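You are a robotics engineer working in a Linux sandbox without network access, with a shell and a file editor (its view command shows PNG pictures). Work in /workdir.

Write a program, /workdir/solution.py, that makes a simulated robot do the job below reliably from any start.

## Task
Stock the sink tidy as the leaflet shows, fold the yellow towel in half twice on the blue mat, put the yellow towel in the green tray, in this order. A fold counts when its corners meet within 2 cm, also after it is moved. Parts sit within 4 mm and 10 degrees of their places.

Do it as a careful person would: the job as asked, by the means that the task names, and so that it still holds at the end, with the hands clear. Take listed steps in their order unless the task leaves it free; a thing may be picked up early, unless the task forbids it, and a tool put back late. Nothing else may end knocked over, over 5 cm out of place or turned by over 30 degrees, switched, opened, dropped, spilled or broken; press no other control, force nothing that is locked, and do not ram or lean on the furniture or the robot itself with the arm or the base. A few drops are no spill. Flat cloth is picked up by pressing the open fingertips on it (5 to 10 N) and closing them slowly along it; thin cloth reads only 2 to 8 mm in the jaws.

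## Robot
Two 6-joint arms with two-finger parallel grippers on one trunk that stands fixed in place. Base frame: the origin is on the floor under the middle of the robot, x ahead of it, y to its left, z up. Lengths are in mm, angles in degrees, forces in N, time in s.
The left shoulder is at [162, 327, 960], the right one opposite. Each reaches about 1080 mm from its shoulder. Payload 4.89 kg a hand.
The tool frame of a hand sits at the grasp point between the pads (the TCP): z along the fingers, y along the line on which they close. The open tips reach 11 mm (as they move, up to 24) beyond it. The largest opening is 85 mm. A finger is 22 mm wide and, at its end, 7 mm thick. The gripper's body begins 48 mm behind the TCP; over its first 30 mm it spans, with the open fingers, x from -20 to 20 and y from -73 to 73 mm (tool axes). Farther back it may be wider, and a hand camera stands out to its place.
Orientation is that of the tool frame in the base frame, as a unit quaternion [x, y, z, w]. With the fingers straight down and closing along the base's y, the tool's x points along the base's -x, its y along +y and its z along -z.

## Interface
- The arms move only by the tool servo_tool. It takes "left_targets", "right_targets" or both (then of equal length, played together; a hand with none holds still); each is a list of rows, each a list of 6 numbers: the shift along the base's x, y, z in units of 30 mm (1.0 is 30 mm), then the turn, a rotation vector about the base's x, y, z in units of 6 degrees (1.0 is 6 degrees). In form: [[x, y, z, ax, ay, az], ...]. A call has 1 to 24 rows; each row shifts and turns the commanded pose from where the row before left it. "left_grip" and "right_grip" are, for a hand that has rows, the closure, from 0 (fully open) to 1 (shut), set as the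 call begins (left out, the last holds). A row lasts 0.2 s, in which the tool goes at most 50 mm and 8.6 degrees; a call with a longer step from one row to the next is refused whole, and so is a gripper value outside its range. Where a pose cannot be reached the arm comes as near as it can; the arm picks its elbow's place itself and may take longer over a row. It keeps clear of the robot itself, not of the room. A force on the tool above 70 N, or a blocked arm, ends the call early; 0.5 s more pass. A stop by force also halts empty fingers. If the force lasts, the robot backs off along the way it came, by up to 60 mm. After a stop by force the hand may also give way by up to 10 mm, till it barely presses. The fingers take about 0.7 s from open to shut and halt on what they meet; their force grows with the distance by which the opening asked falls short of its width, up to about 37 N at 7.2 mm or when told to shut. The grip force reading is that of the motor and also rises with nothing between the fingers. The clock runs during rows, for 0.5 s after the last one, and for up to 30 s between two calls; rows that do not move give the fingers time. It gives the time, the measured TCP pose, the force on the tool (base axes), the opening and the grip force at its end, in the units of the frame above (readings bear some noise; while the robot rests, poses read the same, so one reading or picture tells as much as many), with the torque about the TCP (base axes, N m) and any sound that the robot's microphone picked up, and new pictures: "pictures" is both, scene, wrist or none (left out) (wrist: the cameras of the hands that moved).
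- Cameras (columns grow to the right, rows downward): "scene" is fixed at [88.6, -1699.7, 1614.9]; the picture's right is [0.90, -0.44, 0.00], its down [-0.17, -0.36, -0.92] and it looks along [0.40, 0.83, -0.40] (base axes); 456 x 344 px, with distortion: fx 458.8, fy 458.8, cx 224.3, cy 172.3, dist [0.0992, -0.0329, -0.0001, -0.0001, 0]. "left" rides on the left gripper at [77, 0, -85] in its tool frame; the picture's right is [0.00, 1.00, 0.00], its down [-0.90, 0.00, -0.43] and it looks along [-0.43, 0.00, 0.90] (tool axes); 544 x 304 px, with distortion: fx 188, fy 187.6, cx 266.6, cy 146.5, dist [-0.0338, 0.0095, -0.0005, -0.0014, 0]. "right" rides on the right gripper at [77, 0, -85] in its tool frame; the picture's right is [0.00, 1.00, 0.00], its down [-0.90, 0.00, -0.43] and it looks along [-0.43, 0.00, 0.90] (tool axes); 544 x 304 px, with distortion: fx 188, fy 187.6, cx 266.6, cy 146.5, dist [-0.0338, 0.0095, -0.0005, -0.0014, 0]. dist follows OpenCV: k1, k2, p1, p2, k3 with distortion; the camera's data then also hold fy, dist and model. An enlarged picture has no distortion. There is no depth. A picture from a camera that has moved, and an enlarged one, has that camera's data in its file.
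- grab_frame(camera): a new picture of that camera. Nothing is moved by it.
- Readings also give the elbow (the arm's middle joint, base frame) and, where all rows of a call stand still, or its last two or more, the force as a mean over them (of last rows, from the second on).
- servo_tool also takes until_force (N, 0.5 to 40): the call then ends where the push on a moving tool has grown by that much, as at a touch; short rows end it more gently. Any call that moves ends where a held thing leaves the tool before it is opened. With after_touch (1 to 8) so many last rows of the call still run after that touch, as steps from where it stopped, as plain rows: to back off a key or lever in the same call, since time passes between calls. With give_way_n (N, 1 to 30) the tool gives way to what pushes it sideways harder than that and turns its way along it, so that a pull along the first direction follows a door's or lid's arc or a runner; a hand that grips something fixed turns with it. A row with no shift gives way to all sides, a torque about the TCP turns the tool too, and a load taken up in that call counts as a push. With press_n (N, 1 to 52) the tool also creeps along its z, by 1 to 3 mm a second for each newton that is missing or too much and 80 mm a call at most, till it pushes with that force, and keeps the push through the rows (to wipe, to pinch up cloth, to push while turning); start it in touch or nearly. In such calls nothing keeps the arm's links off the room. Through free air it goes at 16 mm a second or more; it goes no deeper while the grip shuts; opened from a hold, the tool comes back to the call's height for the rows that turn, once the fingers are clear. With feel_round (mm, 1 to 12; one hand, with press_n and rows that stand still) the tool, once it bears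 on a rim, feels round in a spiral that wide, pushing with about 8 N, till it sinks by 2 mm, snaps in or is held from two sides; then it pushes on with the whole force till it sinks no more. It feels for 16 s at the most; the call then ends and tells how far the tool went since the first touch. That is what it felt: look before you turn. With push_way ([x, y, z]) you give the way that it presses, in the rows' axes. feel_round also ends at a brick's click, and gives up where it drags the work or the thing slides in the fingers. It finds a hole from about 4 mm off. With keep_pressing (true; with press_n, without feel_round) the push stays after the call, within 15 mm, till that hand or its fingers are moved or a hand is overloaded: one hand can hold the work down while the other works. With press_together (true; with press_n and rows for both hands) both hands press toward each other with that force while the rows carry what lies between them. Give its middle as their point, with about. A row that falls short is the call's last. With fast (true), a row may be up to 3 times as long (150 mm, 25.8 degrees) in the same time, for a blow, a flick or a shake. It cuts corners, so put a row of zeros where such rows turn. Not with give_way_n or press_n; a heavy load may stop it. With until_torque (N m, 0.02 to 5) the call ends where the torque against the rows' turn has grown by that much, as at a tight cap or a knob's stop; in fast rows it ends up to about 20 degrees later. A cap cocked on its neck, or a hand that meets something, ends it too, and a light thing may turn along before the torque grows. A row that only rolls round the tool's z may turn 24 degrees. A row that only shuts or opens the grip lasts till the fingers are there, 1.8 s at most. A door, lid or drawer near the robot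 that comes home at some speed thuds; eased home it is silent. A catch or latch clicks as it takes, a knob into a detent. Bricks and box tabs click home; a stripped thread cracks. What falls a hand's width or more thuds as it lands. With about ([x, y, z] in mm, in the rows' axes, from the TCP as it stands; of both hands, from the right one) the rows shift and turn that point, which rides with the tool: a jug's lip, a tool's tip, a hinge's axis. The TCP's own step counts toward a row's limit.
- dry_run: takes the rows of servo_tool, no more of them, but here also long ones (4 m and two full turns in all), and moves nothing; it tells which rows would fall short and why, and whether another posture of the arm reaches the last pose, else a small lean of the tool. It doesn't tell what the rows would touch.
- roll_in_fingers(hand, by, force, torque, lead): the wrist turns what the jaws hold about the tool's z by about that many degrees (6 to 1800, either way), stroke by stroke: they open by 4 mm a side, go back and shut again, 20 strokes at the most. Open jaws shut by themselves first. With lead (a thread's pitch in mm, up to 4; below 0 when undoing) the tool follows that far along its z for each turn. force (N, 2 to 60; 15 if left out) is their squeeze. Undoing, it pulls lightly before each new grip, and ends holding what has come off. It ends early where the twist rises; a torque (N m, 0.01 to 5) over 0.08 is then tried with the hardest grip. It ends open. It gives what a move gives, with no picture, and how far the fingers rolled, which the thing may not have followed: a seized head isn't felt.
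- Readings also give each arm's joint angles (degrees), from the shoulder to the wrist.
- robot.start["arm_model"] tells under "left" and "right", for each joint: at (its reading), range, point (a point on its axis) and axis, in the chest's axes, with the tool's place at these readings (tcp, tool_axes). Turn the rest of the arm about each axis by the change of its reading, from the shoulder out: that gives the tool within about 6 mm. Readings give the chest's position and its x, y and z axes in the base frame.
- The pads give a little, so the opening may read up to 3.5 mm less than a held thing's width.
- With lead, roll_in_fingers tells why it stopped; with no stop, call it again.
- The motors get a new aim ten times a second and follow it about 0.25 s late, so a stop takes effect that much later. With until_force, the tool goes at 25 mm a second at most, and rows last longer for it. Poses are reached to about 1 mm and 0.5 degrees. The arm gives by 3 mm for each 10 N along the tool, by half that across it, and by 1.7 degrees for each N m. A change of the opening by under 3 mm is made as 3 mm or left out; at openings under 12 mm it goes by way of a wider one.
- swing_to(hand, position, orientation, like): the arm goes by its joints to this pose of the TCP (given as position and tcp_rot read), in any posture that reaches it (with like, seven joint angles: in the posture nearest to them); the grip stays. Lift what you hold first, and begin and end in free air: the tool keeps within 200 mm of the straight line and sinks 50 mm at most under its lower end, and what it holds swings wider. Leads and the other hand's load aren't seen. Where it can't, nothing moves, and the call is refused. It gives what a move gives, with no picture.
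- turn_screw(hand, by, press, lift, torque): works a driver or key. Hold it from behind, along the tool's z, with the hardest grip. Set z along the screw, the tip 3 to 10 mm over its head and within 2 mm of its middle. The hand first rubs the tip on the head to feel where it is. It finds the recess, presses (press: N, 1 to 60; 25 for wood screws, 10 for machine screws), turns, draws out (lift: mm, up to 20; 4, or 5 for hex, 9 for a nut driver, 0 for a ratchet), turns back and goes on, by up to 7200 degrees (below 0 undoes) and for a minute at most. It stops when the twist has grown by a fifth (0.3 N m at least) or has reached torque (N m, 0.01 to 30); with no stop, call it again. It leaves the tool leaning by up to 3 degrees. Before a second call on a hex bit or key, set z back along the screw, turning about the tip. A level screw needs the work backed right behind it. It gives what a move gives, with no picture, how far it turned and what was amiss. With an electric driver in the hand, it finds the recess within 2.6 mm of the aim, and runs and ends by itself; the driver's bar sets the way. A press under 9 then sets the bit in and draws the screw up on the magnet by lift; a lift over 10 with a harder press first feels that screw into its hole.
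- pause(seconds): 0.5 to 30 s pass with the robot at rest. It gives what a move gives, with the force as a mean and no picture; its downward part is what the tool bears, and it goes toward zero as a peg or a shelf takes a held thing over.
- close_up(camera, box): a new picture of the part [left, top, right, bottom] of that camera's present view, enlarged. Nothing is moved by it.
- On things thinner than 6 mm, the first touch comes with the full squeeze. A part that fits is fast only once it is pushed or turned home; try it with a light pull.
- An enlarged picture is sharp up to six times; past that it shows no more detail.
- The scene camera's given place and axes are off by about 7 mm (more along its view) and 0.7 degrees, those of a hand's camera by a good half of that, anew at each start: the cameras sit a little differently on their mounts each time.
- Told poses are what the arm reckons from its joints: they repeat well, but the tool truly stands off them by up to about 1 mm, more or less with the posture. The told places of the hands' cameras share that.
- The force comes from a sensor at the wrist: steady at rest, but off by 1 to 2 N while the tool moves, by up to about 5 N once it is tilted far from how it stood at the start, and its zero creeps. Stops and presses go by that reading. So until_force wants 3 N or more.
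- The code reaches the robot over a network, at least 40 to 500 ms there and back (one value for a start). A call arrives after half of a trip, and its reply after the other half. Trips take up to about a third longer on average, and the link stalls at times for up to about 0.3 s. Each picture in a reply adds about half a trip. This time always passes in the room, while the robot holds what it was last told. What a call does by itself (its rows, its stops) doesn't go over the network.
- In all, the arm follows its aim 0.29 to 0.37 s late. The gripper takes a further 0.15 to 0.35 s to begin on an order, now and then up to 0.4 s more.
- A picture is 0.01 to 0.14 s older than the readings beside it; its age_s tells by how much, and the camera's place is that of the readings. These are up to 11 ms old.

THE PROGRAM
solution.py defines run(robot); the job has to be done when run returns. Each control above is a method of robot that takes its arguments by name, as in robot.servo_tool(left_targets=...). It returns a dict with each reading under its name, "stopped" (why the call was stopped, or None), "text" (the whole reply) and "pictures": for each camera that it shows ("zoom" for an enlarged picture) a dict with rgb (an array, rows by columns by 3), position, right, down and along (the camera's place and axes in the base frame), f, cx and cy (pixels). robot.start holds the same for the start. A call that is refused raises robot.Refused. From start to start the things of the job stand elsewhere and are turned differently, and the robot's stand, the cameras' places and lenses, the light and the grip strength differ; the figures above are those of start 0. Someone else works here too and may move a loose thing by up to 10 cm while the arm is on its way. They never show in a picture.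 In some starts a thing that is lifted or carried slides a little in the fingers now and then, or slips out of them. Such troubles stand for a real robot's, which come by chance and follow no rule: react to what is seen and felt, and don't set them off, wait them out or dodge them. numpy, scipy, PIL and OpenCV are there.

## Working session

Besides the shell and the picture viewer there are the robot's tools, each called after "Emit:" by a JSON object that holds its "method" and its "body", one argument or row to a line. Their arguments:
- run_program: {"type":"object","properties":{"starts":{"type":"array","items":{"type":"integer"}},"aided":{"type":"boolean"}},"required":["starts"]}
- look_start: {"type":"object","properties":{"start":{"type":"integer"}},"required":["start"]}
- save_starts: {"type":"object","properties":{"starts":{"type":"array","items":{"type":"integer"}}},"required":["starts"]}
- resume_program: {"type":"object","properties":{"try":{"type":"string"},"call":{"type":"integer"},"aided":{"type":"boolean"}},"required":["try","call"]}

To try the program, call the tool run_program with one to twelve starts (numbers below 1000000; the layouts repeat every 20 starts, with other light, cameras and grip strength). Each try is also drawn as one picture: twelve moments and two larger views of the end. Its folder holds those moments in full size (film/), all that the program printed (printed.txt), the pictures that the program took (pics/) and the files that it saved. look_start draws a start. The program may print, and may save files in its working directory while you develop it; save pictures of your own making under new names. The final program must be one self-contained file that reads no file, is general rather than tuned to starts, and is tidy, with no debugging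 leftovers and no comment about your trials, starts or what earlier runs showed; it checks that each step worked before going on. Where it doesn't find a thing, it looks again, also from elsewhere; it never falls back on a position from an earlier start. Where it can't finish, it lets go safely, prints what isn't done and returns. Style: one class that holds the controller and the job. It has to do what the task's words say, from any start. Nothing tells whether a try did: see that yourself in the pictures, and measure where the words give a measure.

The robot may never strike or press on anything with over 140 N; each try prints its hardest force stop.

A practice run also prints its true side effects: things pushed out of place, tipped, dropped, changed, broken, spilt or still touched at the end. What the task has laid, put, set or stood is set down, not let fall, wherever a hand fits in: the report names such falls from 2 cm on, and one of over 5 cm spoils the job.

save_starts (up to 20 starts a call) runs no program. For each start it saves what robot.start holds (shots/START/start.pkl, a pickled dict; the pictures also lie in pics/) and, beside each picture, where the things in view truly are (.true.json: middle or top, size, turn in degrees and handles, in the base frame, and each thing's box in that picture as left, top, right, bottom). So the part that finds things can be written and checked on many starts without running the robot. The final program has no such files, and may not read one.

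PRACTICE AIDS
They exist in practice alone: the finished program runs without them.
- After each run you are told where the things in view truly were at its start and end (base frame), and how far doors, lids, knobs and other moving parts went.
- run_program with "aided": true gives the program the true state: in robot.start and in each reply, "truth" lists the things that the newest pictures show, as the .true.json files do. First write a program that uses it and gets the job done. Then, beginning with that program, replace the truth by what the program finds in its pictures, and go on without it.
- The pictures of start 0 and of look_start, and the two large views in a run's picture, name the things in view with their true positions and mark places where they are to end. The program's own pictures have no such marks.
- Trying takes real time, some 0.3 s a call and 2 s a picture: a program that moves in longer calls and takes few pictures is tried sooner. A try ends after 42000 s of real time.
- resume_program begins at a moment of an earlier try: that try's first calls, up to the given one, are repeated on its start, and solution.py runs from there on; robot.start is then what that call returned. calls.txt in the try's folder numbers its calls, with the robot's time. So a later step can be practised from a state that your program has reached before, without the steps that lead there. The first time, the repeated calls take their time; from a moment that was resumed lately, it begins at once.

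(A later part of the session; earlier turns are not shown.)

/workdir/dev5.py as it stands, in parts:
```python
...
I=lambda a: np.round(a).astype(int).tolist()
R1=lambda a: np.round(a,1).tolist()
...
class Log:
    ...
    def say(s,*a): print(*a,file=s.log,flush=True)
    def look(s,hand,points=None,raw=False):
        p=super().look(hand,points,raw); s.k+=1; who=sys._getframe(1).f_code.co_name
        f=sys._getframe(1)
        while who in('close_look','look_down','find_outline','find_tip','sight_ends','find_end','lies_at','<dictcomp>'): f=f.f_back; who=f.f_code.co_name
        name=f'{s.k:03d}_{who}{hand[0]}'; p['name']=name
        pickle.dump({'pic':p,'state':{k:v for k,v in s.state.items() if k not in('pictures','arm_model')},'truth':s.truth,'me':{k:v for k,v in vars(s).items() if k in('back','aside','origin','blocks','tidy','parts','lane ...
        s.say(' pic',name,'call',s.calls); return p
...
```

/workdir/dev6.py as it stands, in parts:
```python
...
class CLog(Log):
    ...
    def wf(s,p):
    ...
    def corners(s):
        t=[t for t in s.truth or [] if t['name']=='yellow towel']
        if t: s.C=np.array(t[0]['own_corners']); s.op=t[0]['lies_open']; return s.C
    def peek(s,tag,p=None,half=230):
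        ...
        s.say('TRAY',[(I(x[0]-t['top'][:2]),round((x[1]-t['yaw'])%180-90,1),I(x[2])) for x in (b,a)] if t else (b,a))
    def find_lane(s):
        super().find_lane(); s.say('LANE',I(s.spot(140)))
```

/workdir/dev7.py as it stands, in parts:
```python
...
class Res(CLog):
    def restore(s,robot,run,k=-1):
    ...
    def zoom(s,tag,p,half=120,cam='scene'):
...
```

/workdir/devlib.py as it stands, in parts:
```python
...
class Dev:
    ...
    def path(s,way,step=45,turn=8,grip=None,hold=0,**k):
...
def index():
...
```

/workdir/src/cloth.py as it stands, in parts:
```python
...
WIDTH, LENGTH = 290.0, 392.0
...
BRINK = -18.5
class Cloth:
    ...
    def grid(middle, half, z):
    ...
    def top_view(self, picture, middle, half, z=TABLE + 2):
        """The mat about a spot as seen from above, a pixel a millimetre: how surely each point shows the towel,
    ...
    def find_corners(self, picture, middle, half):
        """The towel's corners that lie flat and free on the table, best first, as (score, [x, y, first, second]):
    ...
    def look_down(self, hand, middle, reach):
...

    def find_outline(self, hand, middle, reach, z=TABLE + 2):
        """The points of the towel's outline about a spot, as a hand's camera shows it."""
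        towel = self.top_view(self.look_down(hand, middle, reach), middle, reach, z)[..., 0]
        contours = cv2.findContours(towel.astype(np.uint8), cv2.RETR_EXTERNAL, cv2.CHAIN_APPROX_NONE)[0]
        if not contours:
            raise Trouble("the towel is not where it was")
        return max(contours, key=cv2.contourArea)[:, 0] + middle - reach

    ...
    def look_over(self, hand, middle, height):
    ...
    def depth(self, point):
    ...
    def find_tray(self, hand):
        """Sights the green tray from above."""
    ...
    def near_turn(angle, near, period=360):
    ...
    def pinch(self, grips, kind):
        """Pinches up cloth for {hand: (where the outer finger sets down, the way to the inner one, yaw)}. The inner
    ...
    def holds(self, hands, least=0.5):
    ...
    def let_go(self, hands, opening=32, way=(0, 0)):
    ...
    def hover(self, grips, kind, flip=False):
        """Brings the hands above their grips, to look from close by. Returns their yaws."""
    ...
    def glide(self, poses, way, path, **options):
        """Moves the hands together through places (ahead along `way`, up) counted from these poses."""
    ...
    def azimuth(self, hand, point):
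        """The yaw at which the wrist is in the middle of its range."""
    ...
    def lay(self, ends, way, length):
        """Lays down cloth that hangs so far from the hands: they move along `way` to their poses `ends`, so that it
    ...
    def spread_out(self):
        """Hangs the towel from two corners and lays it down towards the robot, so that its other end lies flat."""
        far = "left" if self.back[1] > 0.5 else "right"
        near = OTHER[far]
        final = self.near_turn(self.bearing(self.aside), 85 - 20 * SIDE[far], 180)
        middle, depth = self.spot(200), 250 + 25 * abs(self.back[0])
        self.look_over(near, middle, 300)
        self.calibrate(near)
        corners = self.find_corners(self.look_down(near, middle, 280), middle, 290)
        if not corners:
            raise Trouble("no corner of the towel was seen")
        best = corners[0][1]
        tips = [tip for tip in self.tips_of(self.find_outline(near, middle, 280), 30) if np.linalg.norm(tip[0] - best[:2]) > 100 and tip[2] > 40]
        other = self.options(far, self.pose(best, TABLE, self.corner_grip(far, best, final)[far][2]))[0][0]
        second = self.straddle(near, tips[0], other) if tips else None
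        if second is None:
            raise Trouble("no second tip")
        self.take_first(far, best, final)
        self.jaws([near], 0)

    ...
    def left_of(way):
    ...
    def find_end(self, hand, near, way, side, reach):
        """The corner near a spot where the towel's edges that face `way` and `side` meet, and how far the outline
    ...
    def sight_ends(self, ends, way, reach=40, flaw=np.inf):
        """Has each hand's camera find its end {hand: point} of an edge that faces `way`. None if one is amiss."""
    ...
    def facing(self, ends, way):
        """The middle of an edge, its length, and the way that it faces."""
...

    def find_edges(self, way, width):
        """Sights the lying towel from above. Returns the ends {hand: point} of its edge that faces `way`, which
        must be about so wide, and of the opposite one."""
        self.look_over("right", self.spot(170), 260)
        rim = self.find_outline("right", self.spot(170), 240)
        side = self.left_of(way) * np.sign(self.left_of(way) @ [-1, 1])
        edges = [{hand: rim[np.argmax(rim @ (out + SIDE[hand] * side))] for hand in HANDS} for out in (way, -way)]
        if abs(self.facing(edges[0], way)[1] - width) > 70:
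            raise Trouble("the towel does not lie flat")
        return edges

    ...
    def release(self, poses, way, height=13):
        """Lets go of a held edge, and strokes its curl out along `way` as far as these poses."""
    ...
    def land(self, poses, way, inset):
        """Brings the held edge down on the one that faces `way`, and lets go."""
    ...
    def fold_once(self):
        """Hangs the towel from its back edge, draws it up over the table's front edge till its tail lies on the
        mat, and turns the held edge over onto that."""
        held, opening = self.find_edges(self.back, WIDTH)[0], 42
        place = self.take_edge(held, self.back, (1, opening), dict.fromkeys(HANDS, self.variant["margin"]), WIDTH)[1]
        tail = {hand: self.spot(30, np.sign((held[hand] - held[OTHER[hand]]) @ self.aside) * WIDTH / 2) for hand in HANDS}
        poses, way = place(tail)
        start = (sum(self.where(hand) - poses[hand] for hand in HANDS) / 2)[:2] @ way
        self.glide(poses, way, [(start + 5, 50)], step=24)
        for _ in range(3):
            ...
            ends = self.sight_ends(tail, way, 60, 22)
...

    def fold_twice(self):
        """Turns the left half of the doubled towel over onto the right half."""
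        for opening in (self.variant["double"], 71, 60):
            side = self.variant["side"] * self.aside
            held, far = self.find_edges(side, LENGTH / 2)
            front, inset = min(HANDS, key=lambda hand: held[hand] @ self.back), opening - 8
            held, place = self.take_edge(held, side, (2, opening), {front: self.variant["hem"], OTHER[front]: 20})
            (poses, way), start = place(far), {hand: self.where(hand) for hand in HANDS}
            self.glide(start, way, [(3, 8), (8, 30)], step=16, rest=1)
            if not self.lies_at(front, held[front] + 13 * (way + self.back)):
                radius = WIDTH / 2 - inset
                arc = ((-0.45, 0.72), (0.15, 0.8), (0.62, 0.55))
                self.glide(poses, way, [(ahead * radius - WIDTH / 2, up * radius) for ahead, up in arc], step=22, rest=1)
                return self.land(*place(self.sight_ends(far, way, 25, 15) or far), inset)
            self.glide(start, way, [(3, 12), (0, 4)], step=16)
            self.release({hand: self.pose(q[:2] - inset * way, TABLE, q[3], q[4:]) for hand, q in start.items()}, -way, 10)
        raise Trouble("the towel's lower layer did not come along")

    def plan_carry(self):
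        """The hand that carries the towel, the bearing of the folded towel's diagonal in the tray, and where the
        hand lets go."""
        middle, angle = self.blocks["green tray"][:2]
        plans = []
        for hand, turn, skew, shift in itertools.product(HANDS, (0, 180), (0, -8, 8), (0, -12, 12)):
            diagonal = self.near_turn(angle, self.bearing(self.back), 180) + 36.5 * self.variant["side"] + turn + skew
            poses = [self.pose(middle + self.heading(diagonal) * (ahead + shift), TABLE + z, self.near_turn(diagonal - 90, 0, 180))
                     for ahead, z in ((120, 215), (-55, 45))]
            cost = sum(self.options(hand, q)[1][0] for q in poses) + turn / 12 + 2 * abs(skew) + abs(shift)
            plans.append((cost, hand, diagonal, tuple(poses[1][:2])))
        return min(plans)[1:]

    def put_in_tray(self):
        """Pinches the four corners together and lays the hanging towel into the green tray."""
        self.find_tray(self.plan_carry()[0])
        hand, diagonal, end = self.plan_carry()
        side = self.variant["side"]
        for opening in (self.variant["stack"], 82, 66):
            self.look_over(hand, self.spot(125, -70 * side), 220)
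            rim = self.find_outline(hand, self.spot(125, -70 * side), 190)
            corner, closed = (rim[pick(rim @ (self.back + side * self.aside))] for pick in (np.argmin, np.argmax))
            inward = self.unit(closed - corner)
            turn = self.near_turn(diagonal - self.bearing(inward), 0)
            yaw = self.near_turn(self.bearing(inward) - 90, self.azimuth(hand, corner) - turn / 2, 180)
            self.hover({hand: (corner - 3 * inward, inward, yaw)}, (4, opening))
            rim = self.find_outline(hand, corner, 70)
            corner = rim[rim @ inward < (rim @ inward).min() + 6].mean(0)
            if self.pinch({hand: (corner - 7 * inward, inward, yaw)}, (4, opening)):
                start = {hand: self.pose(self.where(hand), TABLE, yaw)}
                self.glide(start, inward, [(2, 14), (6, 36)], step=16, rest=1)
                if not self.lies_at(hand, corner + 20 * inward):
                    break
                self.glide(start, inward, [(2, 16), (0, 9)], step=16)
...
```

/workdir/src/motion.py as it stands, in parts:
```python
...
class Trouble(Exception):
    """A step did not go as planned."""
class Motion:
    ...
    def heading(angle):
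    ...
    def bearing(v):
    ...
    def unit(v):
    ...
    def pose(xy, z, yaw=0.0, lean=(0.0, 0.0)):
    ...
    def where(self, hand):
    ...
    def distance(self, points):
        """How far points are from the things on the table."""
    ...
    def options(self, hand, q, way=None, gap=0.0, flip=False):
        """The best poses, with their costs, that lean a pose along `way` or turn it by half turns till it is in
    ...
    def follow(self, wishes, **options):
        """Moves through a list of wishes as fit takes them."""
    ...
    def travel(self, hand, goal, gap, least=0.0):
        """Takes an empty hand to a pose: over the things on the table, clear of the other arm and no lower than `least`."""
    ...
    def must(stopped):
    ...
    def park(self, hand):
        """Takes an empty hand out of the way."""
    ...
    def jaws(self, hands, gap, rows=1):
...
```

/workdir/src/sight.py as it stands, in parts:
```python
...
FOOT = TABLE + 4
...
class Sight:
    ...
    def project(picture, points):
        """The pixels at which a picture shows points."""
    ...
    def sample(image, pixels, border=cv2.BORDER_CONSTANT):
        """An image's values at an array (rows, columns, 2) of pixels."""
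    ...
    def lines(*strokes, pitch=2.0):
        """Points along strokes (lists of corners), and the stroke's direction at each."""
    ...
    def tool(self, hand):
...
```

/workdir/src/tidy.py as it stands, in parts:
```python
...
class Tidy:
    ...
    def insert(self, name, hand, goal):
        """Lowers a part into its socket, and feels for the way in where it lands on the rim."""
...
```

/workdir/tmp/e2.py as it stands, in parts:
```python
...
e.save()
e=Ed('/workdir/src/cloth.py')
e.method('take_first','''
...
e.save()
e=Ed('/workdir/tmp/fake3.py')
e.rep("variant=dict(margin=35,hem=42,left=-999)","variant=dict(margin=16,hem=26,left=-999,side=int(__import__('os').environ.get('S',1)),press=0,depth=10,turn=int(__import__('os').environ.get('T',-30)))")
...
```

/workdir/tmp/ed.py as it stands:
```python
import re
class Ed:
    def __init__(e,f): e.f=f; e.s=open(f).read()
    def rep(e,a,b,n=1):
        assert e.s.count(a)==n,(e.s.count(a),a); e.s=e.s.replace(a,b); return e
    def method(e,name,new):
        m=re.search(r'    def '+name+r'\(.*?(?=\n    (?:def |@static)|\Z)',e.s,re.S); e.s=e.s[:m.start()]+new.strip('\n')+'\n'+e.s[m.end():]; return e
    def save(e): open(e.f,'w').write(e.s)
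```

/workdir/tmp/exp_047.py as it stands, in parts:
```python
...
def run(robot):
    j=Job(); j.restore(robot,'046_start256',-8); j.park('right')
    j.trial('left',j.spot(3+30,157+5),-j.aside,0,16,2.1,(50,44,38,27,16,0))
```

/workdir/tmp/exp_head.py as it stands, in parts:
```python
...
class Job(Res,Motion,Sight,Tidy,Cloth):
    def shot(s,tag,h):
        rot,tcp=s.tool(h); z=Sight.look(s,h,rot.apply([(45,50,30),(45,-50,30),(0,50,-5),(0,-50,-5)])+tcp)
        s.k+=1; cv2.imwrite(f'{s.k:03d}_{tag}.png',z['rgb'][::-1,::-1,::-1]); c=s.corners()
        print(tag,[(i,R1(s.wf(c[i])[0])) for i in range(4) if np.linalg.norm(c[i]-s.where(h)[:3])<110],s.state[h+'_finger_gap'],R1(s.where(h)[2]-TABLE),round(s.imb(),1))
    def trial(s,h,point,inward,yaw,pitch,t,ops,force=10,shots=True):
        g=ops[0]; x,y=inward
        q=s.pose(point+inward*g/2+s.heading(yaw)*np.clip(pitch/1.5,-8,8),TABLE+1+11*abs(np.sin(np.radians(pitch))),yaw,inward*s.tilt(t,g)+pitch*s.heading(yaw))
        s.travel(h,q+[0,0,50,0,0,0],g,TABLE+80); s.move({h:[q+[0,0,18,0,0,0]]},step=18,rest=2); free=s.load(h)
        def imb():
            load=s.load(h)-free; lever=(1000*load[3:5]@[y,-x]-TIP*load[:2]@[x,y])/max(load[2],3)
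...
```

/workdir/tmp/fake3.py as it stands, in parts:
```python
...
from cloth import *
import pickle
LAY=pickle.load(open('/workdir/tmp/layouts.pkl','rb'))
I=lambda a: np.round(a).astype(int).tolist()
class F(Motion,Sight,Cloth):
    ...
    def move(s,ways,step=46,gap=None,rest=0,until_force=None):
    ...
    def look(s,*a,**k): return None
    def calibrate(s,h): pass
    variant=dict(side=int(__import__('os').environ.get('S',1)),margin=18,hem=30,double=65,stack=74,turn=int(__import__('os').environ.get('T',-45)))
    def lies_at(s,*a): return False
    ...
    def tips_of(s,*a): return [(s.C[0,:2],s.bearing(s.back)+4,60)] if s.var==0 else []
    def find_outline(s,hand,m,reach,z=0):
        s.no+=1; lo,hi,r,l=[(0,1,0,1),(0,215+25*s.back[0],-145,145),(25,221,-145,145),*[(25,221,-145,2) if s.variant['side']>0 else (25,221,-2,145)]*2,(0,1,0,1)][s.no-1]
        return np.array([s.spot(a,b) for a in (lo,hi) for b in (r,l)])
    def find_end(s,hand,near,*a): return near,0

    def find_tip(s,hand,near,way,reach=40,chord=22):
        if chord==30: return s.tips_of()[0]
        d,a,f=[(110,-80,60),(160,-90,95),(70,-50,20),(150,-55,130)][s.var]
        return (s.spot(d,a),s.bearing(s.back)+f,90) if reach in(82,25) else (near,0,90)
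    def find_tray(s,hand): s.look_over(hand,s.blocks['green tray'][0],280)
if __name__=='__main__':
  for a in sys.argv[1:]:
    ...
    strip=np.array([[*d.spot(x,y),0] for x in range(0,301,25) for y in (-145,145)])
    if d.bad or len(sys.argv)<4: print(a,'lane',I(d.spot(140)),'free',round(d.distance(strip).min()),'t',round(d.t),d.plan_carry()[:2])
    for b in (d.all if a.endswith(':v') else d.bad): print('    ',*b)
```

```bash
cd /workdir; cp src/cloth.py tmp/cloth_M3.py
cat > tmp/e1.py <<'E'
import sys; sys.path.insert(0,'/workdir/tmp')
from ed import Ed
e=Ed('/workdir/src/cloth.py')
e.method('find_edges','''
    def find_quad(self, hand, middle):
        """Sights the lying towel from above. Returns its corners, keyed by (1 for the back or -1, 1 for the left or -1)."""
        self.look_over(hand, middle, 260)
        rim = self.find_outline(hand, middle, 240)
        return {(i, j): rim[np.argmax(rim @ (i * self.back + j * self.aside))] for i in (1, -1) for j in (1, -1)}
''')
e.method('shove','''
    def shove(self, hand, point, shift):
        """Slides the folded towel: the shut fingers push at a point of its closed edge."""
        way = self.unit(shift)
        wish = self.pose(point - 23 * way, TABLE + 4, self.near_turn(self.bearing(way), 0, 180)), self.left_of(way)
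        start = self.fit({hand: wish}, 0, True)[hand]
        start[2] += 4 * np.sin(np.radians(np.hypot(*start[4:])))
        end = start + [*shift, 0, 0, 0, 0]
        self.travel(hand, start + [0, 0, 40, 0, 0, 0], 0, TABLE + 70)
        self.must(self.move({hand: [start + [0, 0, 12, 0, 0, 0], start]}, step=16))
        self.must(self.move({hand: [end + [*(12 * way), 0, 0, 0, 0]]}, step=9, rest=1))
        self.must(self.move({hand: [end + [0, 0, 5, 0, 0, 0], end + [0, 0, 70, 0, 0, 0]]}, step=24))

    def jut_out(self, hand, corners, side, overhang):
        """Slides the folded towel by its back edge till its front corner on that side juts out so far over the
        table's edge. Returns its corners."""
        for _ in range(4):
            lack = self.depth(corners[-1, side]) - BRINK + overhang
            if lack < 6:
                return corners
            edge = corners[1, -side] - corners[1, side]
            self.shove(hand, corners[1, side] + 0.13 * edge + 5 * self.unit(edge), lack * (self.variant["drift"] * side * self.aside - 1.15 * self.back))
            corners = self.find_quad(hand, sum(corners.values()) / 4 - lack / 2 * self.back)
        raise Trouble("the towel could not be slid to the table's edge")
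''')
e.method('scoop','''
    def scoop(self, hand, corner, inward, yaw, depth):
        """Takes all layers of a corner that juts out over the table's edge by their faces: the lower finger comes
        up under it, so far in, and the jaws shut. Returns the spot of the lying cloth that the fingertips hold."""
        (cos, sin), gap = self.heading(52), 56
        point = corner + depth * inward
        point += self.back * min(12 * abs(inward @ self.aside), BRINK - 5 - 11 * abs(inward @ self.aside) - self.depth(point))
        goal = self.pose(point + inward * (gap / 2 * cos + 5.6 * sin), TABLE - 1 + gap / 2 * sin - 5.6 * cos, yaw, 52 * inward)
        away = -(depth + 14) * inward - 8 * self.back
        self.travel(hand, goal + [*away, 50, 0, 0, 0], gap, TABLE + 70)
        self.must(self.move({hand: [goal + [*away, -10, 0, 0, 0], goal + [*away, -28, 0, 0, 0], goal + [0, 0, -28, 0, 0, 0]]}, step=14))
        self.must(self.move({hand: [goal]}, step=10, rest=1))
        self.jaws([hand], 0, rows=3)
        if not self.holds([hand], 1.0):
            raise Trouble("the towel's corner was not gripped")
        return goal[:2] - 2 * inward
''')
e.rep('''        held, opening = self.find_edges(self.back, WIDTH)[0], 42
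''','''        corners, opening = self.find_quad("right", self.spot(170)), 42
        held = {hand: corners[1, SIDE[hand] * np.sign(self.aside @ [-1, 1])] for hand in HANDS}
        if abs(self.facing(held, self.back)[1] - WIDTH) > 70:
            raise Trouble("the towel does not lie flat")
''')
e.method('fold_twice','''
    def fold_twice(self):
        """Turns one half of the doubled towel over onto the other: one hand scoops up the open corner, and the
        other pinches the closed one."""
        side, kind = self.variant["side"], (2, 50)
        front = "right" if self.back[1] > 0.5 else "left"
        front = OTHER[front] if self.variant.get("swap") else front
        rear = OTHER[front]
        corners = self.jut_out(rear, self.find_quad(rear, self.spot(120)), side, 28)
        held, far = ({front: corners[-1, j], rear: corners[1, j]} for j in (side, -side))
        way = self.facing(held, -side * self.aside)[2]
        along = self.unit(held[rear] - held[front])
        yaws = {hand: self.near_turn(self.bearing(way) + 90, self.azimuth(hand, held[hand]), 180) for hand in HANDS}
        self.park(rear)
        spots = {front: self.scoop(front, held[front], way, yaws[front], self.variant["depth"])}
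        for _ in range(3):
            yaw = self.hover({rear: (held[rear] - 5 * way - 20 * along, way, yaws[rear])}, kind, flip=True)[rear]
            held[rear] = (self.find_end(rear, held[rear], -way, along, 30) or [held[rear]])[0]
            if self.pinch({rear: (held[rear] - 5 * way - 20 * along, way, yaw)}, kind):
                break
            self.let_go([rear], way=-way)
        else:
            raise Trouble("the towel's closed corner was not gripped")
        spots[rear], yaws[rear] = held[rear] + (kind[1] - 8) * way - 20 * along, yaw
        offsets = {hand: np.array([way, along]) @ (spots[hand] - held[hand]) for hand in HANDS}

        def over(ends, share, height):
            """The hands' poses at a share of their way to the mirror images of their spots at these ends."""
            edge = self.unit(ends[rear] - ends[front])
            out = self.facing(ends, way)[2]
            turn = self.near_turn(self.bearing(out) - self.bearing(way), 0)
            return {hand: self.pose(spots[hand] + share * (ends[hand] + offsets[hand] @ [-out, edge] - spots[hand]), TABLE + height,
                                    yaws[hand] + share * turn) for hand in HANDS}

        self.must(self.follow([{hand: (q, None) for hand, q in over(far, share, height).items()}
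                               for share, height in ((0.06, 40), (0.27, 74), (0.57, 83), (0.8, 57))], step=22, rest=1))
        far = self.sight_ends(far, way, 25, 15) or far
        inset = kind[1] - 8
        self.land({hand: q + [*way * (inset - self.variant["short"]), 0, 0, 0, 0] for hand, q in over(far, 1, 0).items()}, way, inset)
''')
e.method('put_in_tray','''
    def put_in_tray(self):
        """Scoops up the four corners together and lays the hanging towel into the green tray."""
        hand, side = "right", -self.variant["side"]
        self.find_tray(hand)
        diagonal, end = self.plan_carry(hand, side)
        corners = self.jut_out(hand, self.find_quad(hand, self.spot(110, 70 * side)), side, 33)
        corner = corners[-1, side]
        inward = self.unit(corners[1, -side] - corner)
        turn = self.near_turn(diagonal - self.bearing(inward), 0)
        yaw = self.near_turn(self.bearing(inward) - 90, self.azimuth(hand, corner) - turn / 2, 180)
        spot = self.scoop(hand, corner, inward, yaw, 22)
        inset = (spot - corner) @ inward
        self.glide({hand: self.pose(spot, TABLE, yaw)}, inward, [(14, 70), (45, 150), (90, 240)], step=26)
        self.blocks["green tray"] = (*self.blocks["green tray"][:3], FOOT)
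        way = -self.heading(diagonal)
        self.lay({hand: self.pose(end - inset * way, FOOT + 6, yaw + turn)}, way, 245 - inset)
        self.release({hand: self.pose(end - 22 * way, FOOT, yaw + turn)}, way, 18)
        self.find_quad(hand, self.blocks["green tray"][0])
''')
e.method('plan_carry','''
    def plan_carry(self, hand, side):
        """The bearing of the folded towel's diagonal in the tray, and the place of its open corner."""
        middle, angle = self.blocks["green tray"][:2]
        plans = []
        for turn, skew, shift in itertools.product((0, 180), (0, -8, 8), (0, -12, 12)):
            diagonal = self.near_turn(angle, self.bearing(self.back), 180) - 36.5 * side + turn + skew
            poses = [self.pose(middle + self.heading(diagonal) * (ahead + shift), TABLE + z, self.near_turn(diagonal - 90, 0, 180))
                     for ahead, z in ((130, 225), (-80, 45))]
            cost = sum(self.options(hand, q)[1][0] for q in poses) + turn / 12 + 2 * abs(skew) + abs(shift)
            plans.append((cost, diagonal, tuple(middle + self.heading(diagonal) * (shift - 122))))
        _, diagonal, end = min(plans)
        return diagonal, np.array(end)
''')
e.rep('''        self.calibrate(near)
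        corners = self.find_corners(self.look_down(near, middle, 280), middle, 290)
''','''        self.calibrate(near)
        picture = self.look_down(near, middle, 280)
        self.find_brink(picture)
        corners = self.find_corners(picture, middle, 290)
''')
e.save()
f=Ed('/workdir/tmp/fake3.py')
f.rep('''    variant=dict(side=int(__import__('os').environ.get('S',1)),margin=18,hem=30,double=65,stack=74,turn=int(__import__('os').environ.get('T',-45)))''',
'''    variant=dict(side=int(os.environ.get('S',1)),margin=18,swap=int(os.environ.get('W',0)),turn=int(os.environ.get('T',-45)),drift=0.3,depth=20,short=4)
    def find_brink(s,p): pass''').rep('import pickle','import pickle,os')
f.method('find_outline','''
    def find_outline(s,hand,m,reach,z=0):
        s.no+=1; S=s.variant['side']
        def box(lo,hi,r,l,ang=0,about=(0,0),sh=0):
            P=np.array([(a,b) for a in (lo,hi) for b in (r,l)],float)-about; c,n=s.heading(ang); P=P@np.array([[c,n],[-n,c]])+about+[sh,0]
            return np.array([s.spot(*p) for p in P])
        Q=sorted((0,-145*S))
        r=[box(0,1,0,1),box(0,215+25*s.back[0],-145,145),box(20,220,-145,145),box(20,220,-145,145,13*S,(20,-150*S)),box(20,220,*Q,13*S,(20,-150*S)),box(-50,150,*Q),box(0,1,0,1)][s.no-1]
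        if s.no in(3,4): s.clear=getattr(s,'clear',[])+[round(s.distance(np.c_[s.lines(r[[0,1,3,2,0]],pitch=10)[0],np.full(len(s.lines(r[[0,1,3,2,0]],pitch=10)[0]),742)]).min())]
        return r
''')
f.rep("d.plan_carry()[:2]","d.clear,round(d.plan_carry('right',-d.variant['side'])[0])")
f.save()
E
python3 tmp/e1.py; for S in 1 -1; do for W in 0 1; do echo "#### S=$S W=$W"; S=$S W=$W python3 tmp/fake3.py 0 3 16 2>&1 | grep -v "^     spread\|^     fold_once" | cut -c1-220; done; done
```

```text
#### S=1 W=0
0 lane [760, -125] free 32 t 205 [31, -1] 58
     fold_twice/scoop {'l': [591, -28, 730, 13, 12, -51]} [[-13, 365]] 422 []
     fold_twice/scoop {'l': [591, -28, 758, 13, 12, -51]} [[-13, 365]] 421 []
     fold_twice/pinch {'r': [754, 33, 759, 13, 0, -2]} [[1, 89]] 58 [('r', 'tidy', 1)]
     fold_twice/pinch {'r': [754, 33, 741, 13, 0, -2]} [[-5, 93]] 52 [('r', 'brown tray', 0), ('r', 'tidy', 1)]
     put_in_tray/scoop {'r': [608, -244, 730, -54, 42, 31]} [[-13, 401]] 465 []
     put_in_tray/scoop {'r': [608, -244, 758, -54, 42, 31]} [[-13, 401]] 465 []
3 lane [665, -90] free 33 t 197 [33, -3] 144
     take_first/hover/travel {'l': [657, 87, 823, 70, 4, 7]} [[-1, 202]] 34 [('l', 3, 0)]
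     fold_twice/scoop {'r': [568, -259, 730, -77, 51, 12]} [[-14, 306]] 460 [('r', 'tidy', 14)]
     fold_twice/scoop {'r': [568, -259, 758, -77, 51, 12]} [[-14, 306]] 459 [('r', 'tidy', 14)]
     fold_twice/pinch {'l': [507, -96, 759, -77, 2, 0]} [[0, 244]] 53 [('l', 'tidy', 5)]
     fold_twice/pinch {'l': [507, -96, 741, -77, 2, 0]} [[-6, 249]] 53 [('l', 'brown tray', 4), ('l', 'tidy', 5)]
     look_over/park/travel {'l': [430, 470, 1090, 0, 0, 0]} [[-1, 63]] 32 [('l', 3, 0)]
     put_in_tray/scoop {'r': [784, -242, 730, 36, -31, 42]} [[-13, 27]] 463 []
     put_in_tray/scoop {'r': [784, -242, 758, 36, -31, 42]} [[-13, 54]] 463 []
16 lane [760, -229] free 34 t 205 [34, 11] 40
     fold_twice/scoop {'l': [591, -132, 730, 13, 12, -51]} [[-13, 301]] 370 []
     fold_twice/scoop {'l': [591, -132, 758, 13, 12, -51]} [[-13, 301]] 376 []
     fold_twice/pinch {'r': [754, -71, 741, 13, 0, -2]} [[1, 146]] 52 [('r', 'brown tray', 0)]
     put_in_tray/scoop {'r': [608, -348, 730, -54, 42, 31]} [[-13, 448]] 478 []
     put_in_tray/scoop {'r': [608, -348, 758, -54, 42, 31]} [[-13, 448]] 478 []
#### S=1 W=1
0 lane [760, -125] free 32 t 205 [31, -1] 58
     fold_twice/scoop {'r': [591, -28, 730, 13, 12, -51]} [[-13, 125]] 218 []
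     fold_twice/scoop {'r': [591, -28, 758, 13, 12, -51]} [[-13, 147]] 269 []
     fold_twice/pinch {'l': [751, 33, 760, 13, -3, -3]} [[2, 122]] 36 [('l', 'tidy', 1)]
     fold_twice/pinch {'l': [751, 33, 742, 13, -3, -3]} [[-5, 125]] 28 [('l', 'brown tray', 0), ('l', 'tidy', 1)]
     fold_twice/follow {'l': [796, -149, 797, 13, 6, -5], 'r': [628, -188, 797, 13, 0, 0]} [[8, 23], [15, 147]] 3 []
     put_in_tray/scoop {'r': [608, -244, 730, -54, 42, 31]} [[-13, 401]] 465 []
     put_in_tray/scoop {'r': [608, -244, 758, -54, 42, 31]} [[-13, 401]] 465 []
3 lane [665, -90] free 33 t 202 [33, -3] 144
     take_first/hover/travel {'l': [657, 87, 823, 70, 4, 7]} [[-1, 202]] 34 [('l', 3, 0)]
     fold_twice/scoop {'l': [568, -259, 730, -77, 51, 12]} [[-14, 125]] 70 [('l', 'tidy', 14)]
     fold_twice/scoop {'l': [568, -259, 758, -77, 51, 12]} [[-14, 125]] 117 [('l', 'tidy', 14)]
     fold_twice/hover/travel {'r': [505, -89, 827, -77, -24, 17]} [[52, 258]] 4 []
     fold_twice/pinch/travel {'r': [505, -89, 797, -77, -5, 32]} [[10, 149]] -26 []
     fold_twice/pinch {'r': [505, -89, 765, -77, -5, 32]} [[1, 273]] -22 [('r', 'tidy', 4)]
     fold_twice/pinch {'r': [505, -89, 747, -77, -5, 32]} [[-3, 273]] -12 [('r', 'brown tray', 4), ('r', 'tidy', 5)]
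     fold_twice/pinch {'r': [526, -84, 751, -77, 0, 33]} [[10, 273]] -6 []
     fold_twice/follow {'l': [728, -222, 797, -77, 23, -22], 'r': [689, -54, 797, -77, -21, -12]} [[14, 11], [6, 74]] -79 []
     look_over/park/travel {'l': [430, 470, 1090, 0, 0, 0]} [[23, 109]] -1 []
     put_in_tray/scoop {'r': [784, -242, 730, 36, -31, 42]} [[-13, 27]] 463 []
     put_in_tray/scoop {'r': [784, -242, 758, 36, -31, 42]} [[-13, 54]] 463 []
16 lane [760, -229] free 34 t 209 [34, 11] 40
     fold_twice/jut_out/shove {'l': [764, -103, 746, -15, -9, -35]} [[-9, 6]] 408 [('l', 'tidy', 2)]
     fold_twice/jut_out/shove {'l': [776, -106, 816, -15, -9, -35]} [[-9, 81]] 408 [('l', 'tidy', 2)]
     fold_twice/scoop {'r': [591, -132, 730, 13, 12, -51]} [[-13, 212]] 292 []
     fold_twice/scoop {'r': [591, -132, 758, 13, 12, -51]} [[-13, 230]] 309 []
     fold_twice/pinch {'l': [754, -71, 741, 13, 0, -2]} [[1, 83]] 47 [('l', 'brown tray', 0)]
     fold_twice/follow {'l': [796, -253, 797, 13, 15, -13], 'r': [628, -292, 797, 13, 0, 0]} [[13, 14], [15, 231]] -5 []
     put_in_tray/scoop {'r': [608, -348, 730, -54, 42, 31]} [[-13, 448]] 478 []
     put_in_tray/scoop {'r': [608, -348, 758, -54, 42, 31]} [[-13, 448]] 478 []
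#### S=-1 W=0
0 lane [760, -125] free 32 t 211 [31, 46] -14
     fold_twice/scoop/travel {'l': [575, -255, 808, -13, 12, 51]} [[59, -97]] 36 []
     fold_twice/scoop {'l': [591, -222, 730, -13, 12, 51]} [[-13, -97]] 44 []
     fold_twice/scoop {'l': [591, -222, 758, -13, 12, 51]} [[-13, -71]] 104 []
     fold_twice/hover/travel {'r': [746, -282, 824, -13, -15, 6]} [[85, 116]] 3 []
     fold_twice/follow {'l': [628, -62, 797, -13, 3, -3], 'r': [796, -101, 797, -13, -4, -2]} [[15, -71], [55, 99]] 16 []
     put_in_tray/scoop {'r': [608, -6, 730, 54, 42, -31]} [[-13, 264]] 202 []
     put_in_tray/scoop {'r': [608, -6, 758, 54, 42, -31]} [[-13, 264]] 245 []
3 lane [665, -90] free 33 t 202 [33, 34] 268
     take_first/hover/travel {'l': [657, 87, 823, 70, 4, 7]} [[-1, 202]] 34 [('l', 3, 0)]
     fold_twice/scoop/travel {'r': [795, -275, 808, 77, -51, 12]} [[59, -60]] 333 []
     fold_twice/scoop {'r': [762, -259, 730, 77, -51, 12]} [[-13, -60]] 462 []
     fold_twice/scoop {'r': [762, -259, 758, 77, -51, 12]} [[-13, -25]] 462 []
     fold_twice/hover/travel {'l': [822, -104, 827, 77, -9, -31]} [[-3, 25]] 132 [('l', 3, 0)]
     fold_twice/pinch {'l': [822, -104, 747, 77, -9, -31]} [[-5, 35]] 121 [('l', 3, 27)]
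     fold_twice/pinch {'l': [800, -99, 751, 77, -14, -30]} [[-1, 35]] 125 [('l', 3, 26)]
     fold_twice/follow {'l': [641, -54, 797, 77, 0, 0], 'r': [602, -222, 797, 77, 0, 0]} [[1, 33], [15, -25]] 32 [('l', 3, 26)]
     put_in_tray/scoop {'r': [546, -242, 730, 144, 31, 42]} [[-13, 9]] 470 []
     put_in_tray/scoop {'r': [546, -242, 758, 144, 31, 42]} [[-13, 32]] 470 []
16 lane [760, -229] free 34 t 212 [34, 19] -34
     fold_twice/scoop/travel {'l': [575, -359, 808, -13, 12, 51]} [[59, -192]] 2 []
     fold_twice/scoop {'l': [591, -326, 730, -13, 12, 51]} [[-13, -192]] 21 []
     fold_twice/scoop {'l': [591, -326, 758, -13, 12, 51]} [[-13, -166]] 71 []
     fold_twice/pinch {'r': [746, -386, 744, -13, -15, 6]} [[10, 165]] 4 []
     fold_twice/pinch {'r': [751, -364, 748, -13, -14, 10]} [[30, 167]] 2 []
     fold_twice/follow {'l': [628, -166, 797, -13, 6, -6], 'r': [796, -205, 797, -13, 0, 0]} [[15, -166], [25, 112]] 4 []
     put_in_tray/scoop {'r': [608, -110, 730, 54, 42, -31]} [[-13, 339]] 265 []
     put_in_tray/scoop {'r': [608, -110, 758, 54, 42, -31]} [[-13, 339]] 303 []
#### S=-1 W=1
0 lane [760, -125] free 32 t 214 [31, 46] -14
     fold_twice/scoop {'r': [591, -222, 730, -13, 12, 51]} [[-13, 447]] 467 []
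     fold_twice/scoop {'r': [591, -222, 758, -13, 12, 51]} [[-13, 447]] 467 []
     put_in_tray/scoop {'r': [608, -6, 730, 54, 42, -31]} [[-13, 264]] 202 []
     put_in_tray/scoop {'r': [608, -6, 758, 54, 42, -31]} [[-13, 264]] 245 []
3 lane [665, -90] free 33 t 205 [33, 34] 268
     take_first/hover/travel {'l': [657, 87, 823, 70, 4, 7]} [[-1, 202]] 34 [('l', 3, 0)]
     fold_twice/scoop/travel {'l': [795, -275, 808, -103, -51, 12]} [[1, -312]] 319 [('l', 3, 0)]
     fold_twice/scoop {'l': [762, -259, 730, -103, -51, 12]} [[-13, -312]] 317 []
     fold_twice/scoop {'l': [762, -259, 758, -103, -51, 12]} [[-13, -274]] 317 []
     fold_twice/hover/travel {'r': [825, -89, 824, -103, 24, 26]} [[114, 194]] -9 []
     fold_twice/pinch/travel {'r': [825, -89, 794, -103, 2, 16]} [[96, 119]] -33 []
     fold_twice/pinch {'r': [825, -89, 762, -103, 2, 16]} [[73, 122]] -9 []
     fold_twice/pinch {'r': [825, -89, 744, -103, 2, 16]} [[55, 125]] 0 []
     fold_twice/pinch {'r': [804, -84, 748, -103, -3, 17]} [[52, 126]] 5 []
     fold_twice/follow {'l': [602, -222, 797, -103, 15, -18], 'r': [641, -54, 797, -103, -17, -11]} [[15, -274], [55, 62]] -74 []
     look_over/park/travel {'l': [430, 470, 1090, 0, 0, 0]} [[10, 235]] 1 []
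     put_in_tray/scoop {'r': [546, -242, 730, 144, 31, 42]} [[-13, 9]] 470 []
     put_in_tray/scoop {'r': [546, -242, 758, 144, 31, 42]} [[-13, 32]] 470 []
16 lane [760, -229] free 34 t 218 [34, 19] -34
     fold_twice/scoop {'r': [591, -326, 730, -13, 12, 51]} [[-13, 433]] 478 []
     fold_twice/scoop {'r': [591, -326, 758, -13, 12, 51]} [[-13, 433]] 478 []
     fold_twice/pinch/travel {'l': [735, -359, 797, -193, 32, -5]} [[51, -11]] 52 []
     fold_twice/pinch {'l': [735, -359, 765, -193, 32, -5]} [[44, -11]] 35 []
     fold_twice/pinch {'l': [735, -359, 747, -193, 32, -5]} [[41, -11]] 26 []
     fold_twice/pinch {'l': [740, -337, 751, -193, 33, 0]} [[47, -9]] 35 []
     fold_twice/follow {'l': [796, -205, 797, -193, 12, -10], 'r': [628, -166, 797, -13, 15, 7]} [[50, -9], [15, 377]] 27 []
     put_in_tray/scoop {'r': [608, -110, 730, 54, 42, -31]} [[-13, 339]] 265 []
     put_in_tray/scoop {'r': [608, -110, 758, 54, 42, -31]} [[-13, 339]] 303 []
```

```bash
cd /workdir; python3 - <<'E'
import sys; sys.path.insert(0,'tmp')
from ed import Ed
e=Ed('dev6.py')
e.rep('''    def find_lane(s):''','''    def shot(s,tag,h):
        rot,tcp=s.tool(h); z=Sight.look(s,h,rot.apply([(55,80,60),(55,-80,60),(-10,70,-15),(-10,-70,-15)])+tcp)
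        s.k+=1; cv2.imwrite(f'{s.k:03d}_{tag}.png',z['rgb'][::-1,::-1,::-1]); c=s.corners()
        s.say('SHOT',tag,c is not None and I(s.wf(c)),c is not None and s.held(c,[h]),s.state[h+'_finger_gap'],I(s.wf(s.where(h))[0]),'t',s.state['t'],'call',s.calls)
    def scoop(s,hand,corner,*a):
        r=super().scoop(hand,corner,*a); s.say('SCOOP',I(s.wf(corner)[0]),I(s.wf(r)[0])); s.shot('scoop',hand); return r
    def find_brink(s,p):
        o=s.spot(0); super().find_brink(p); s.say('BRINK',R1(o),R1(s.spot(0)),round(s.bearing(s.back),1),round(float(s.ct),2))
    def find_lane(s):''')
e.rep("while who in","while who in",0)
e.save()
E
cat > solution.py <<'E'
import sys; sys.path.insert(0,'/workdir')
from dev7 import *
class Job(Res,Motion,Sight,Tidy,Cloth):
    def release(s,poses,way,height=13):
        for h in poses: s.shot('landed',h)
        s.zoom('landed',[*s.where(h)[:2],760],200)
        super().release(poses,way,height)
        for h in poses: s.shot('released',h)
def run(robot):
    j=Job(); j.restore(robot,'046_start256',-8); k=index()
    j.variant=[dict(side=1,drift=0.1,depth=20,short=4),dict(side=-1,swap=1,drift=0.0,depth=20,short=4)][k]
    try:
        j.look_over('right',j.spot(120),260); j.find_brink(j.look_down('right',j.spot(0),200))
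        j.fold_twice(); j.put_in_tray()
    except Exception as e:
        j.say('FAIL',traceback.format_exc()[-900:]); print('FAIL',repr(e)[:90]); j.peek('fail')
E
rm -f tmp/idx/*
```

```text
(no output)
```

Emit:
{"method": "resume_program", "body": {
  "try": "046_start256",
  "call": 66,
  "aided": true
}}

```text
start 256: the program ran to its end; ended at 164 s after 38 calls; force stops 0; side effects: none; picture: runs/058_start256/film.png
truly, at the start (base frame, mm): white sink tidy middle [842.0, 25.0, 762.0], turned -79.0 degrees; small dish soap bottle middle [950.0, 138.0, 808.0], turned -79.0 degrees; wooden palm brush middle [873.0, 124.0, 775.0], turned 101.0 degrees; black sink stopper middle [801.0, 110.0, 760.0], turned 101.0 degrees; blue scouring block middle [740.0, 99.0, 765.0], turned -79.0 degrees; pink soap bar middle [686.0, 89.0, 764.0], turned -79.0 degrees; yellow towel middle [837.0, -277.0, 760.0], its own corners [[784.0, -205.0, 743.0], [948.0, -194.0, 742.0], [913.0, -283.0, 767.0], [742.0, -361.0, 741.0]], 25% lying open; linen tray top [815.0, -530.0, 744.0], turned -87.0 degrees
truly, at the end (base frame, mm): white sink tidy middle [842.0, 25.0, 762.0], turned -79.0 degrees; small dish soap bottle middle [950.0, 138.0, 808.0], turned -79.0 degrees; wooden palm brush middle [873.0, 124.0, 775.0], turned 101.0 degrees; black sink stopper middle [801.0, 110.0, 760.0], turned 101.0 degrees; blue scouring block middle [740.0, 99.0, 765.0], turned -79.0 degrees; pink soap bar middle [686.0, 89.0, 764.0], turned -79.0 degrees; yellow towel middle [701.0, -222.0, 742.0], its own corners [[573.0, -104.0, 737.0], [638.0, -388.0, 745.0], [631.0, -381.0, 750.0], [576.0, -98.0, 736.0]], 51% lying open; blue mat top [860.0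, -265.0, 740.0], turned -90.0 degrees; linen tray top [815.0, -530.0, 744.0], turned -87.0 degrees; green tray middle [815.0, -530.0, 754.0], turned -87.0 degrees; small brown tray middle [832.0, 74.0, 746.0], turned -79.0 degrees
truly, parts that move: brown pizza box left lid wing turns from 90 (shut) to 0 (open) degrees: 0 at the start, 0 to 0 on the way, 0 at the end; brown pizza box lid turns from 90 (shut) to 0 (open) degrees: 0 at the start, 0 to 0 on the way, 0 at the end; brown pizza box lid flap turns from 90 (shut) to 0 (open) degrees: 0 at the start, 0 to 0 on the way, 0 at the end
FAIL Trouble("the towel could not be slid to the table's edge")
```

```bash
cd /workdir; cut -c1-220 runs/058_start256/log.txt | grep -v "mv travel"; ls runs/058_start256; cat tmp/pk.py
```

```text
 pic 001_runr call 4
BRINK [621.5, -226.8] [618.6, -226.9] -0.2 0.25
 pic 002_find_quadr call 7
SHEET find_quad [[4, 152, 0], [13, -143, 3], [6, -135, 7], [7, 158, 0]] 0.53 d12,d03 11 7 spread 301 t 113.9 call 7
  mv shove 118.8 {'r': [854, -113, 744, -5, 0, 0]} [('r', [59, 69])] ap 426 err [0.7] gap [28.1, 0.0] 
  mv shove 121.5 {'r': [776, -106, 744, -5, 0, 0]} [('r', [38, 74])] ap 418 err [0.3] gap [28.1, 0.0] 
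  mv shove 123.0 {'r': [788, -107, 814, -5, 0, 0]} [('r', [37, 126])] ap 417 err [0.4] gap [28.1, 0.0] 
 pic 003_find_quadr call 14
SHEET find_quad [[-45, 123, -4], [20, -161, 4], [13, -154, 9], [-43, 129, -5]] 0.51 d12,d03 11 6 spread 297 t 127.3 call 14
  mv shove 132.3 {'r': [806, -103, 744, -5, 0, 0]} [('r', [40, 112])] ap 420 err [0.5] gap [28.1, 0.0] 
  mv shove 133.7 {'r': [780, -100, 744, -5, 0, 0]} [('r', [33, 114])] ap 417 err [0.7] gap [28.1, 0.0] 
  mv shove 135.2 {'r': [792, -101, 814, -5, 0, 0]} [('r', [33, 119])] ap 416 err [0.9] gap [28.1, 0.0] 
 pic 004_find_quadr call 21
SHEET find_quad [[-46, 123, -4], [20, -161, 4], [13, -154, 9], [-43, 129, -5]] 0.51 d12,d03 11 7 spread 297 t 139.6 call 21
  mv shove 144.5 {'r': [806, -102, 744, -5, 0, 0]} [('r', [40, 112])] ap 419 err [0.2] gap [28.1, 0.0] 
  mv shove 146.0 {'r': [786, -100, 744, -5, 0, 0]} [('r', [34, 114])] ap 418 err [0.5] gap [28.1, 0.0] 
  mv shove 147.4 {'r': [798, -101, 814, -5, 0, 0]} [('r', [34, 114])] ap 417 err [0.5] gap [28.1, 0.0] 
 pic 005_find_quadr call 28
SHEET find_quad [[-46, 123, -4], [20, -161, 4], [13, -154, 9], [-43, 129, -5]] 0.51 d12,d03 11 7 spread 297 t 151.8 call 28
  mv shove 156.7 {'r': [806, -102, 744, -5, 0, 0]} [('r', [40, 112])] ap 420 err [0.9] gap [28.1, 0.0] 
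  mv shove 158.2 {'r': [785, -100, 744, -5, 0, 0]} [('r', [34, 114])] ap 418 err [0.8] gap [28.1, 0.0] 
  mv shove 159.6 {'r': [797, -102, 814, -5, 0, 0]} [('r', [34, 115])] ap 417 err [0.5] gap [28.1, 0.0] 
 pic 006_find_quadr call 35
SHEET find_quad [[-46, 123, -4], [20, -161, 4], [13, -154, 9], [-43, 129, -5]] 0.51 d12,d03 11 7 spread 297 t 164.0 call 35
FAIL Traceback (most recent call last):
  File "solution.py", line 14, in run
    j.fold_twice(); j.put_in_tray()
    ~~~~~~~~~~~~^^
  File "/workdir/src/cloth.py", line 525, in fold_twice
    corners = self.jut_out(rear, self.find_quad(rear, self.spot(120)), side, 28)
  File "/workdir/src/cloth.py", line 479, in jut_out
    raise Trouble("the towel could not be slid to the table's edge")
motion.Trouble: the towel could not be slid to the table's edge

PEEK fail [[-46, 123, -4], [20, -161, 4], [13, -154, 9], [-43, 129, -5]] 0.51
001_runr.pkl
002_find_quadr.pkl
003_find_quadr.pkl
004_find_quadr.pkl
005_find_quadr.pkl
006_find_quadr.pkl
007_fail.png
calls.txt
film
film.png
log.txt
pics
printed.txt
solution.py
# pk.py cols height glob... : montage of pkl/png pictures (wrist pictures turned upright)
import sys,cv2,glob,pickle,numpy as np
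cols,h=int(sys.argv[1]),int(sys.argv[2]); T=[]; w=int(h*1.5)
for g in sys.argv[3:]:
    for f in sorted(glob.glob('/workdir/runs/'+g)):
        im=cv2.imread(f) if f.endswith('png') else pickle.load(open(f,'rb'))['pic']['rgb'][::-1,::-1,::-1]
        k=min(w/im.shape[1],h/im.shape[0]); im=cv2.resize(im,(int(im.shape[1]*k),int(im.shape[0]*k)),interpolation=cv2.INTER_AREA)
        im=np.pad(im,((0,h-im.shape[0]),(0,w-im.shape[1]),(0,0))).copy(); p=f.split('/')
        cv2.putText(im,p[3].replace('_start','/')+' '+p[-1][:-4],(3,12),0,.42,(255,255,255),1); T.append(im)
T+=[0*T[0]]*(-len(T)%cols); cv2.imwrite('/workdir/tmp/m.png',np.vstack([np.hstack(T[i:i+cols]) for i in range(0,len(T),cols)]))
```

```bash
cd /workdir; cat > tmp/tv.py <<'E'
# tv.py glob... : top views with the towel mask, in the work frame
import sys; sys.path[:0]=['/workdir','/workdir/src']
from cloth import *
import glob,pickle
class V(Motion,Sight,Cloth): pass
def load(f):
    D=pickle.load(open(f,'rb')); v=V(); vars(v).update(D['me']); v.state=D['state']; return v,D
if __name__=='__main__':
  T=[]; cols=int(sys.argv[1]); half=int(sys.argv[2]); n0,e0=map(float,sys.argv[3].split(','))
  for g in sys.argv[4:]:
    for f in sorted(glob.glob('/workdir/runs/'+g)):
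        v,D=load(f); p=D['pic']; m=v.spot(n0,e0).round()
        im=v.sample(p['rgb'],v.project(p,v.grid(m,half,742))).copy(); L=v.top_view(p,m,half)
        cv2.drawContours(im,cv2.findContours(L[...,0].astype(np.uint8),cv2.RETR_LIST,cv2.CHAIN_APPROX_NONE)[0],-1,(255,0,0),1)
        for t in D['truth'] or []:
            if t['name']=='yellow towel':
                for i,c in enumerate(t['own_corners']): cv2.circle(im,tuple(int(x) for x in c[:2]-m+half),2,[(0,0,255),(0,255,0),(255,0,255),(0,255,255)][i],-1)
        im=im.transpose(1,0,2)[::-1,::-1,::-1].copy(); q=f.split('/'); cv2.putText(im,q[3].replace('_start','/')+' '+q[-1][:-4],(3,12),0,.42,(255,255,255),1); T.append(im)
  T+=[0*T[0]]*(-len(T)%cols); cv2.imwrite('/workdir/tmp/m.png',np.vstack([np.hstack(T[i:i+cols]) for i in range(0,len(T),cols)]))
E
python3 tmp/tv.py 2 240 120,0 '058*/00[23]*.pkl'
```

```text
(no output)
```

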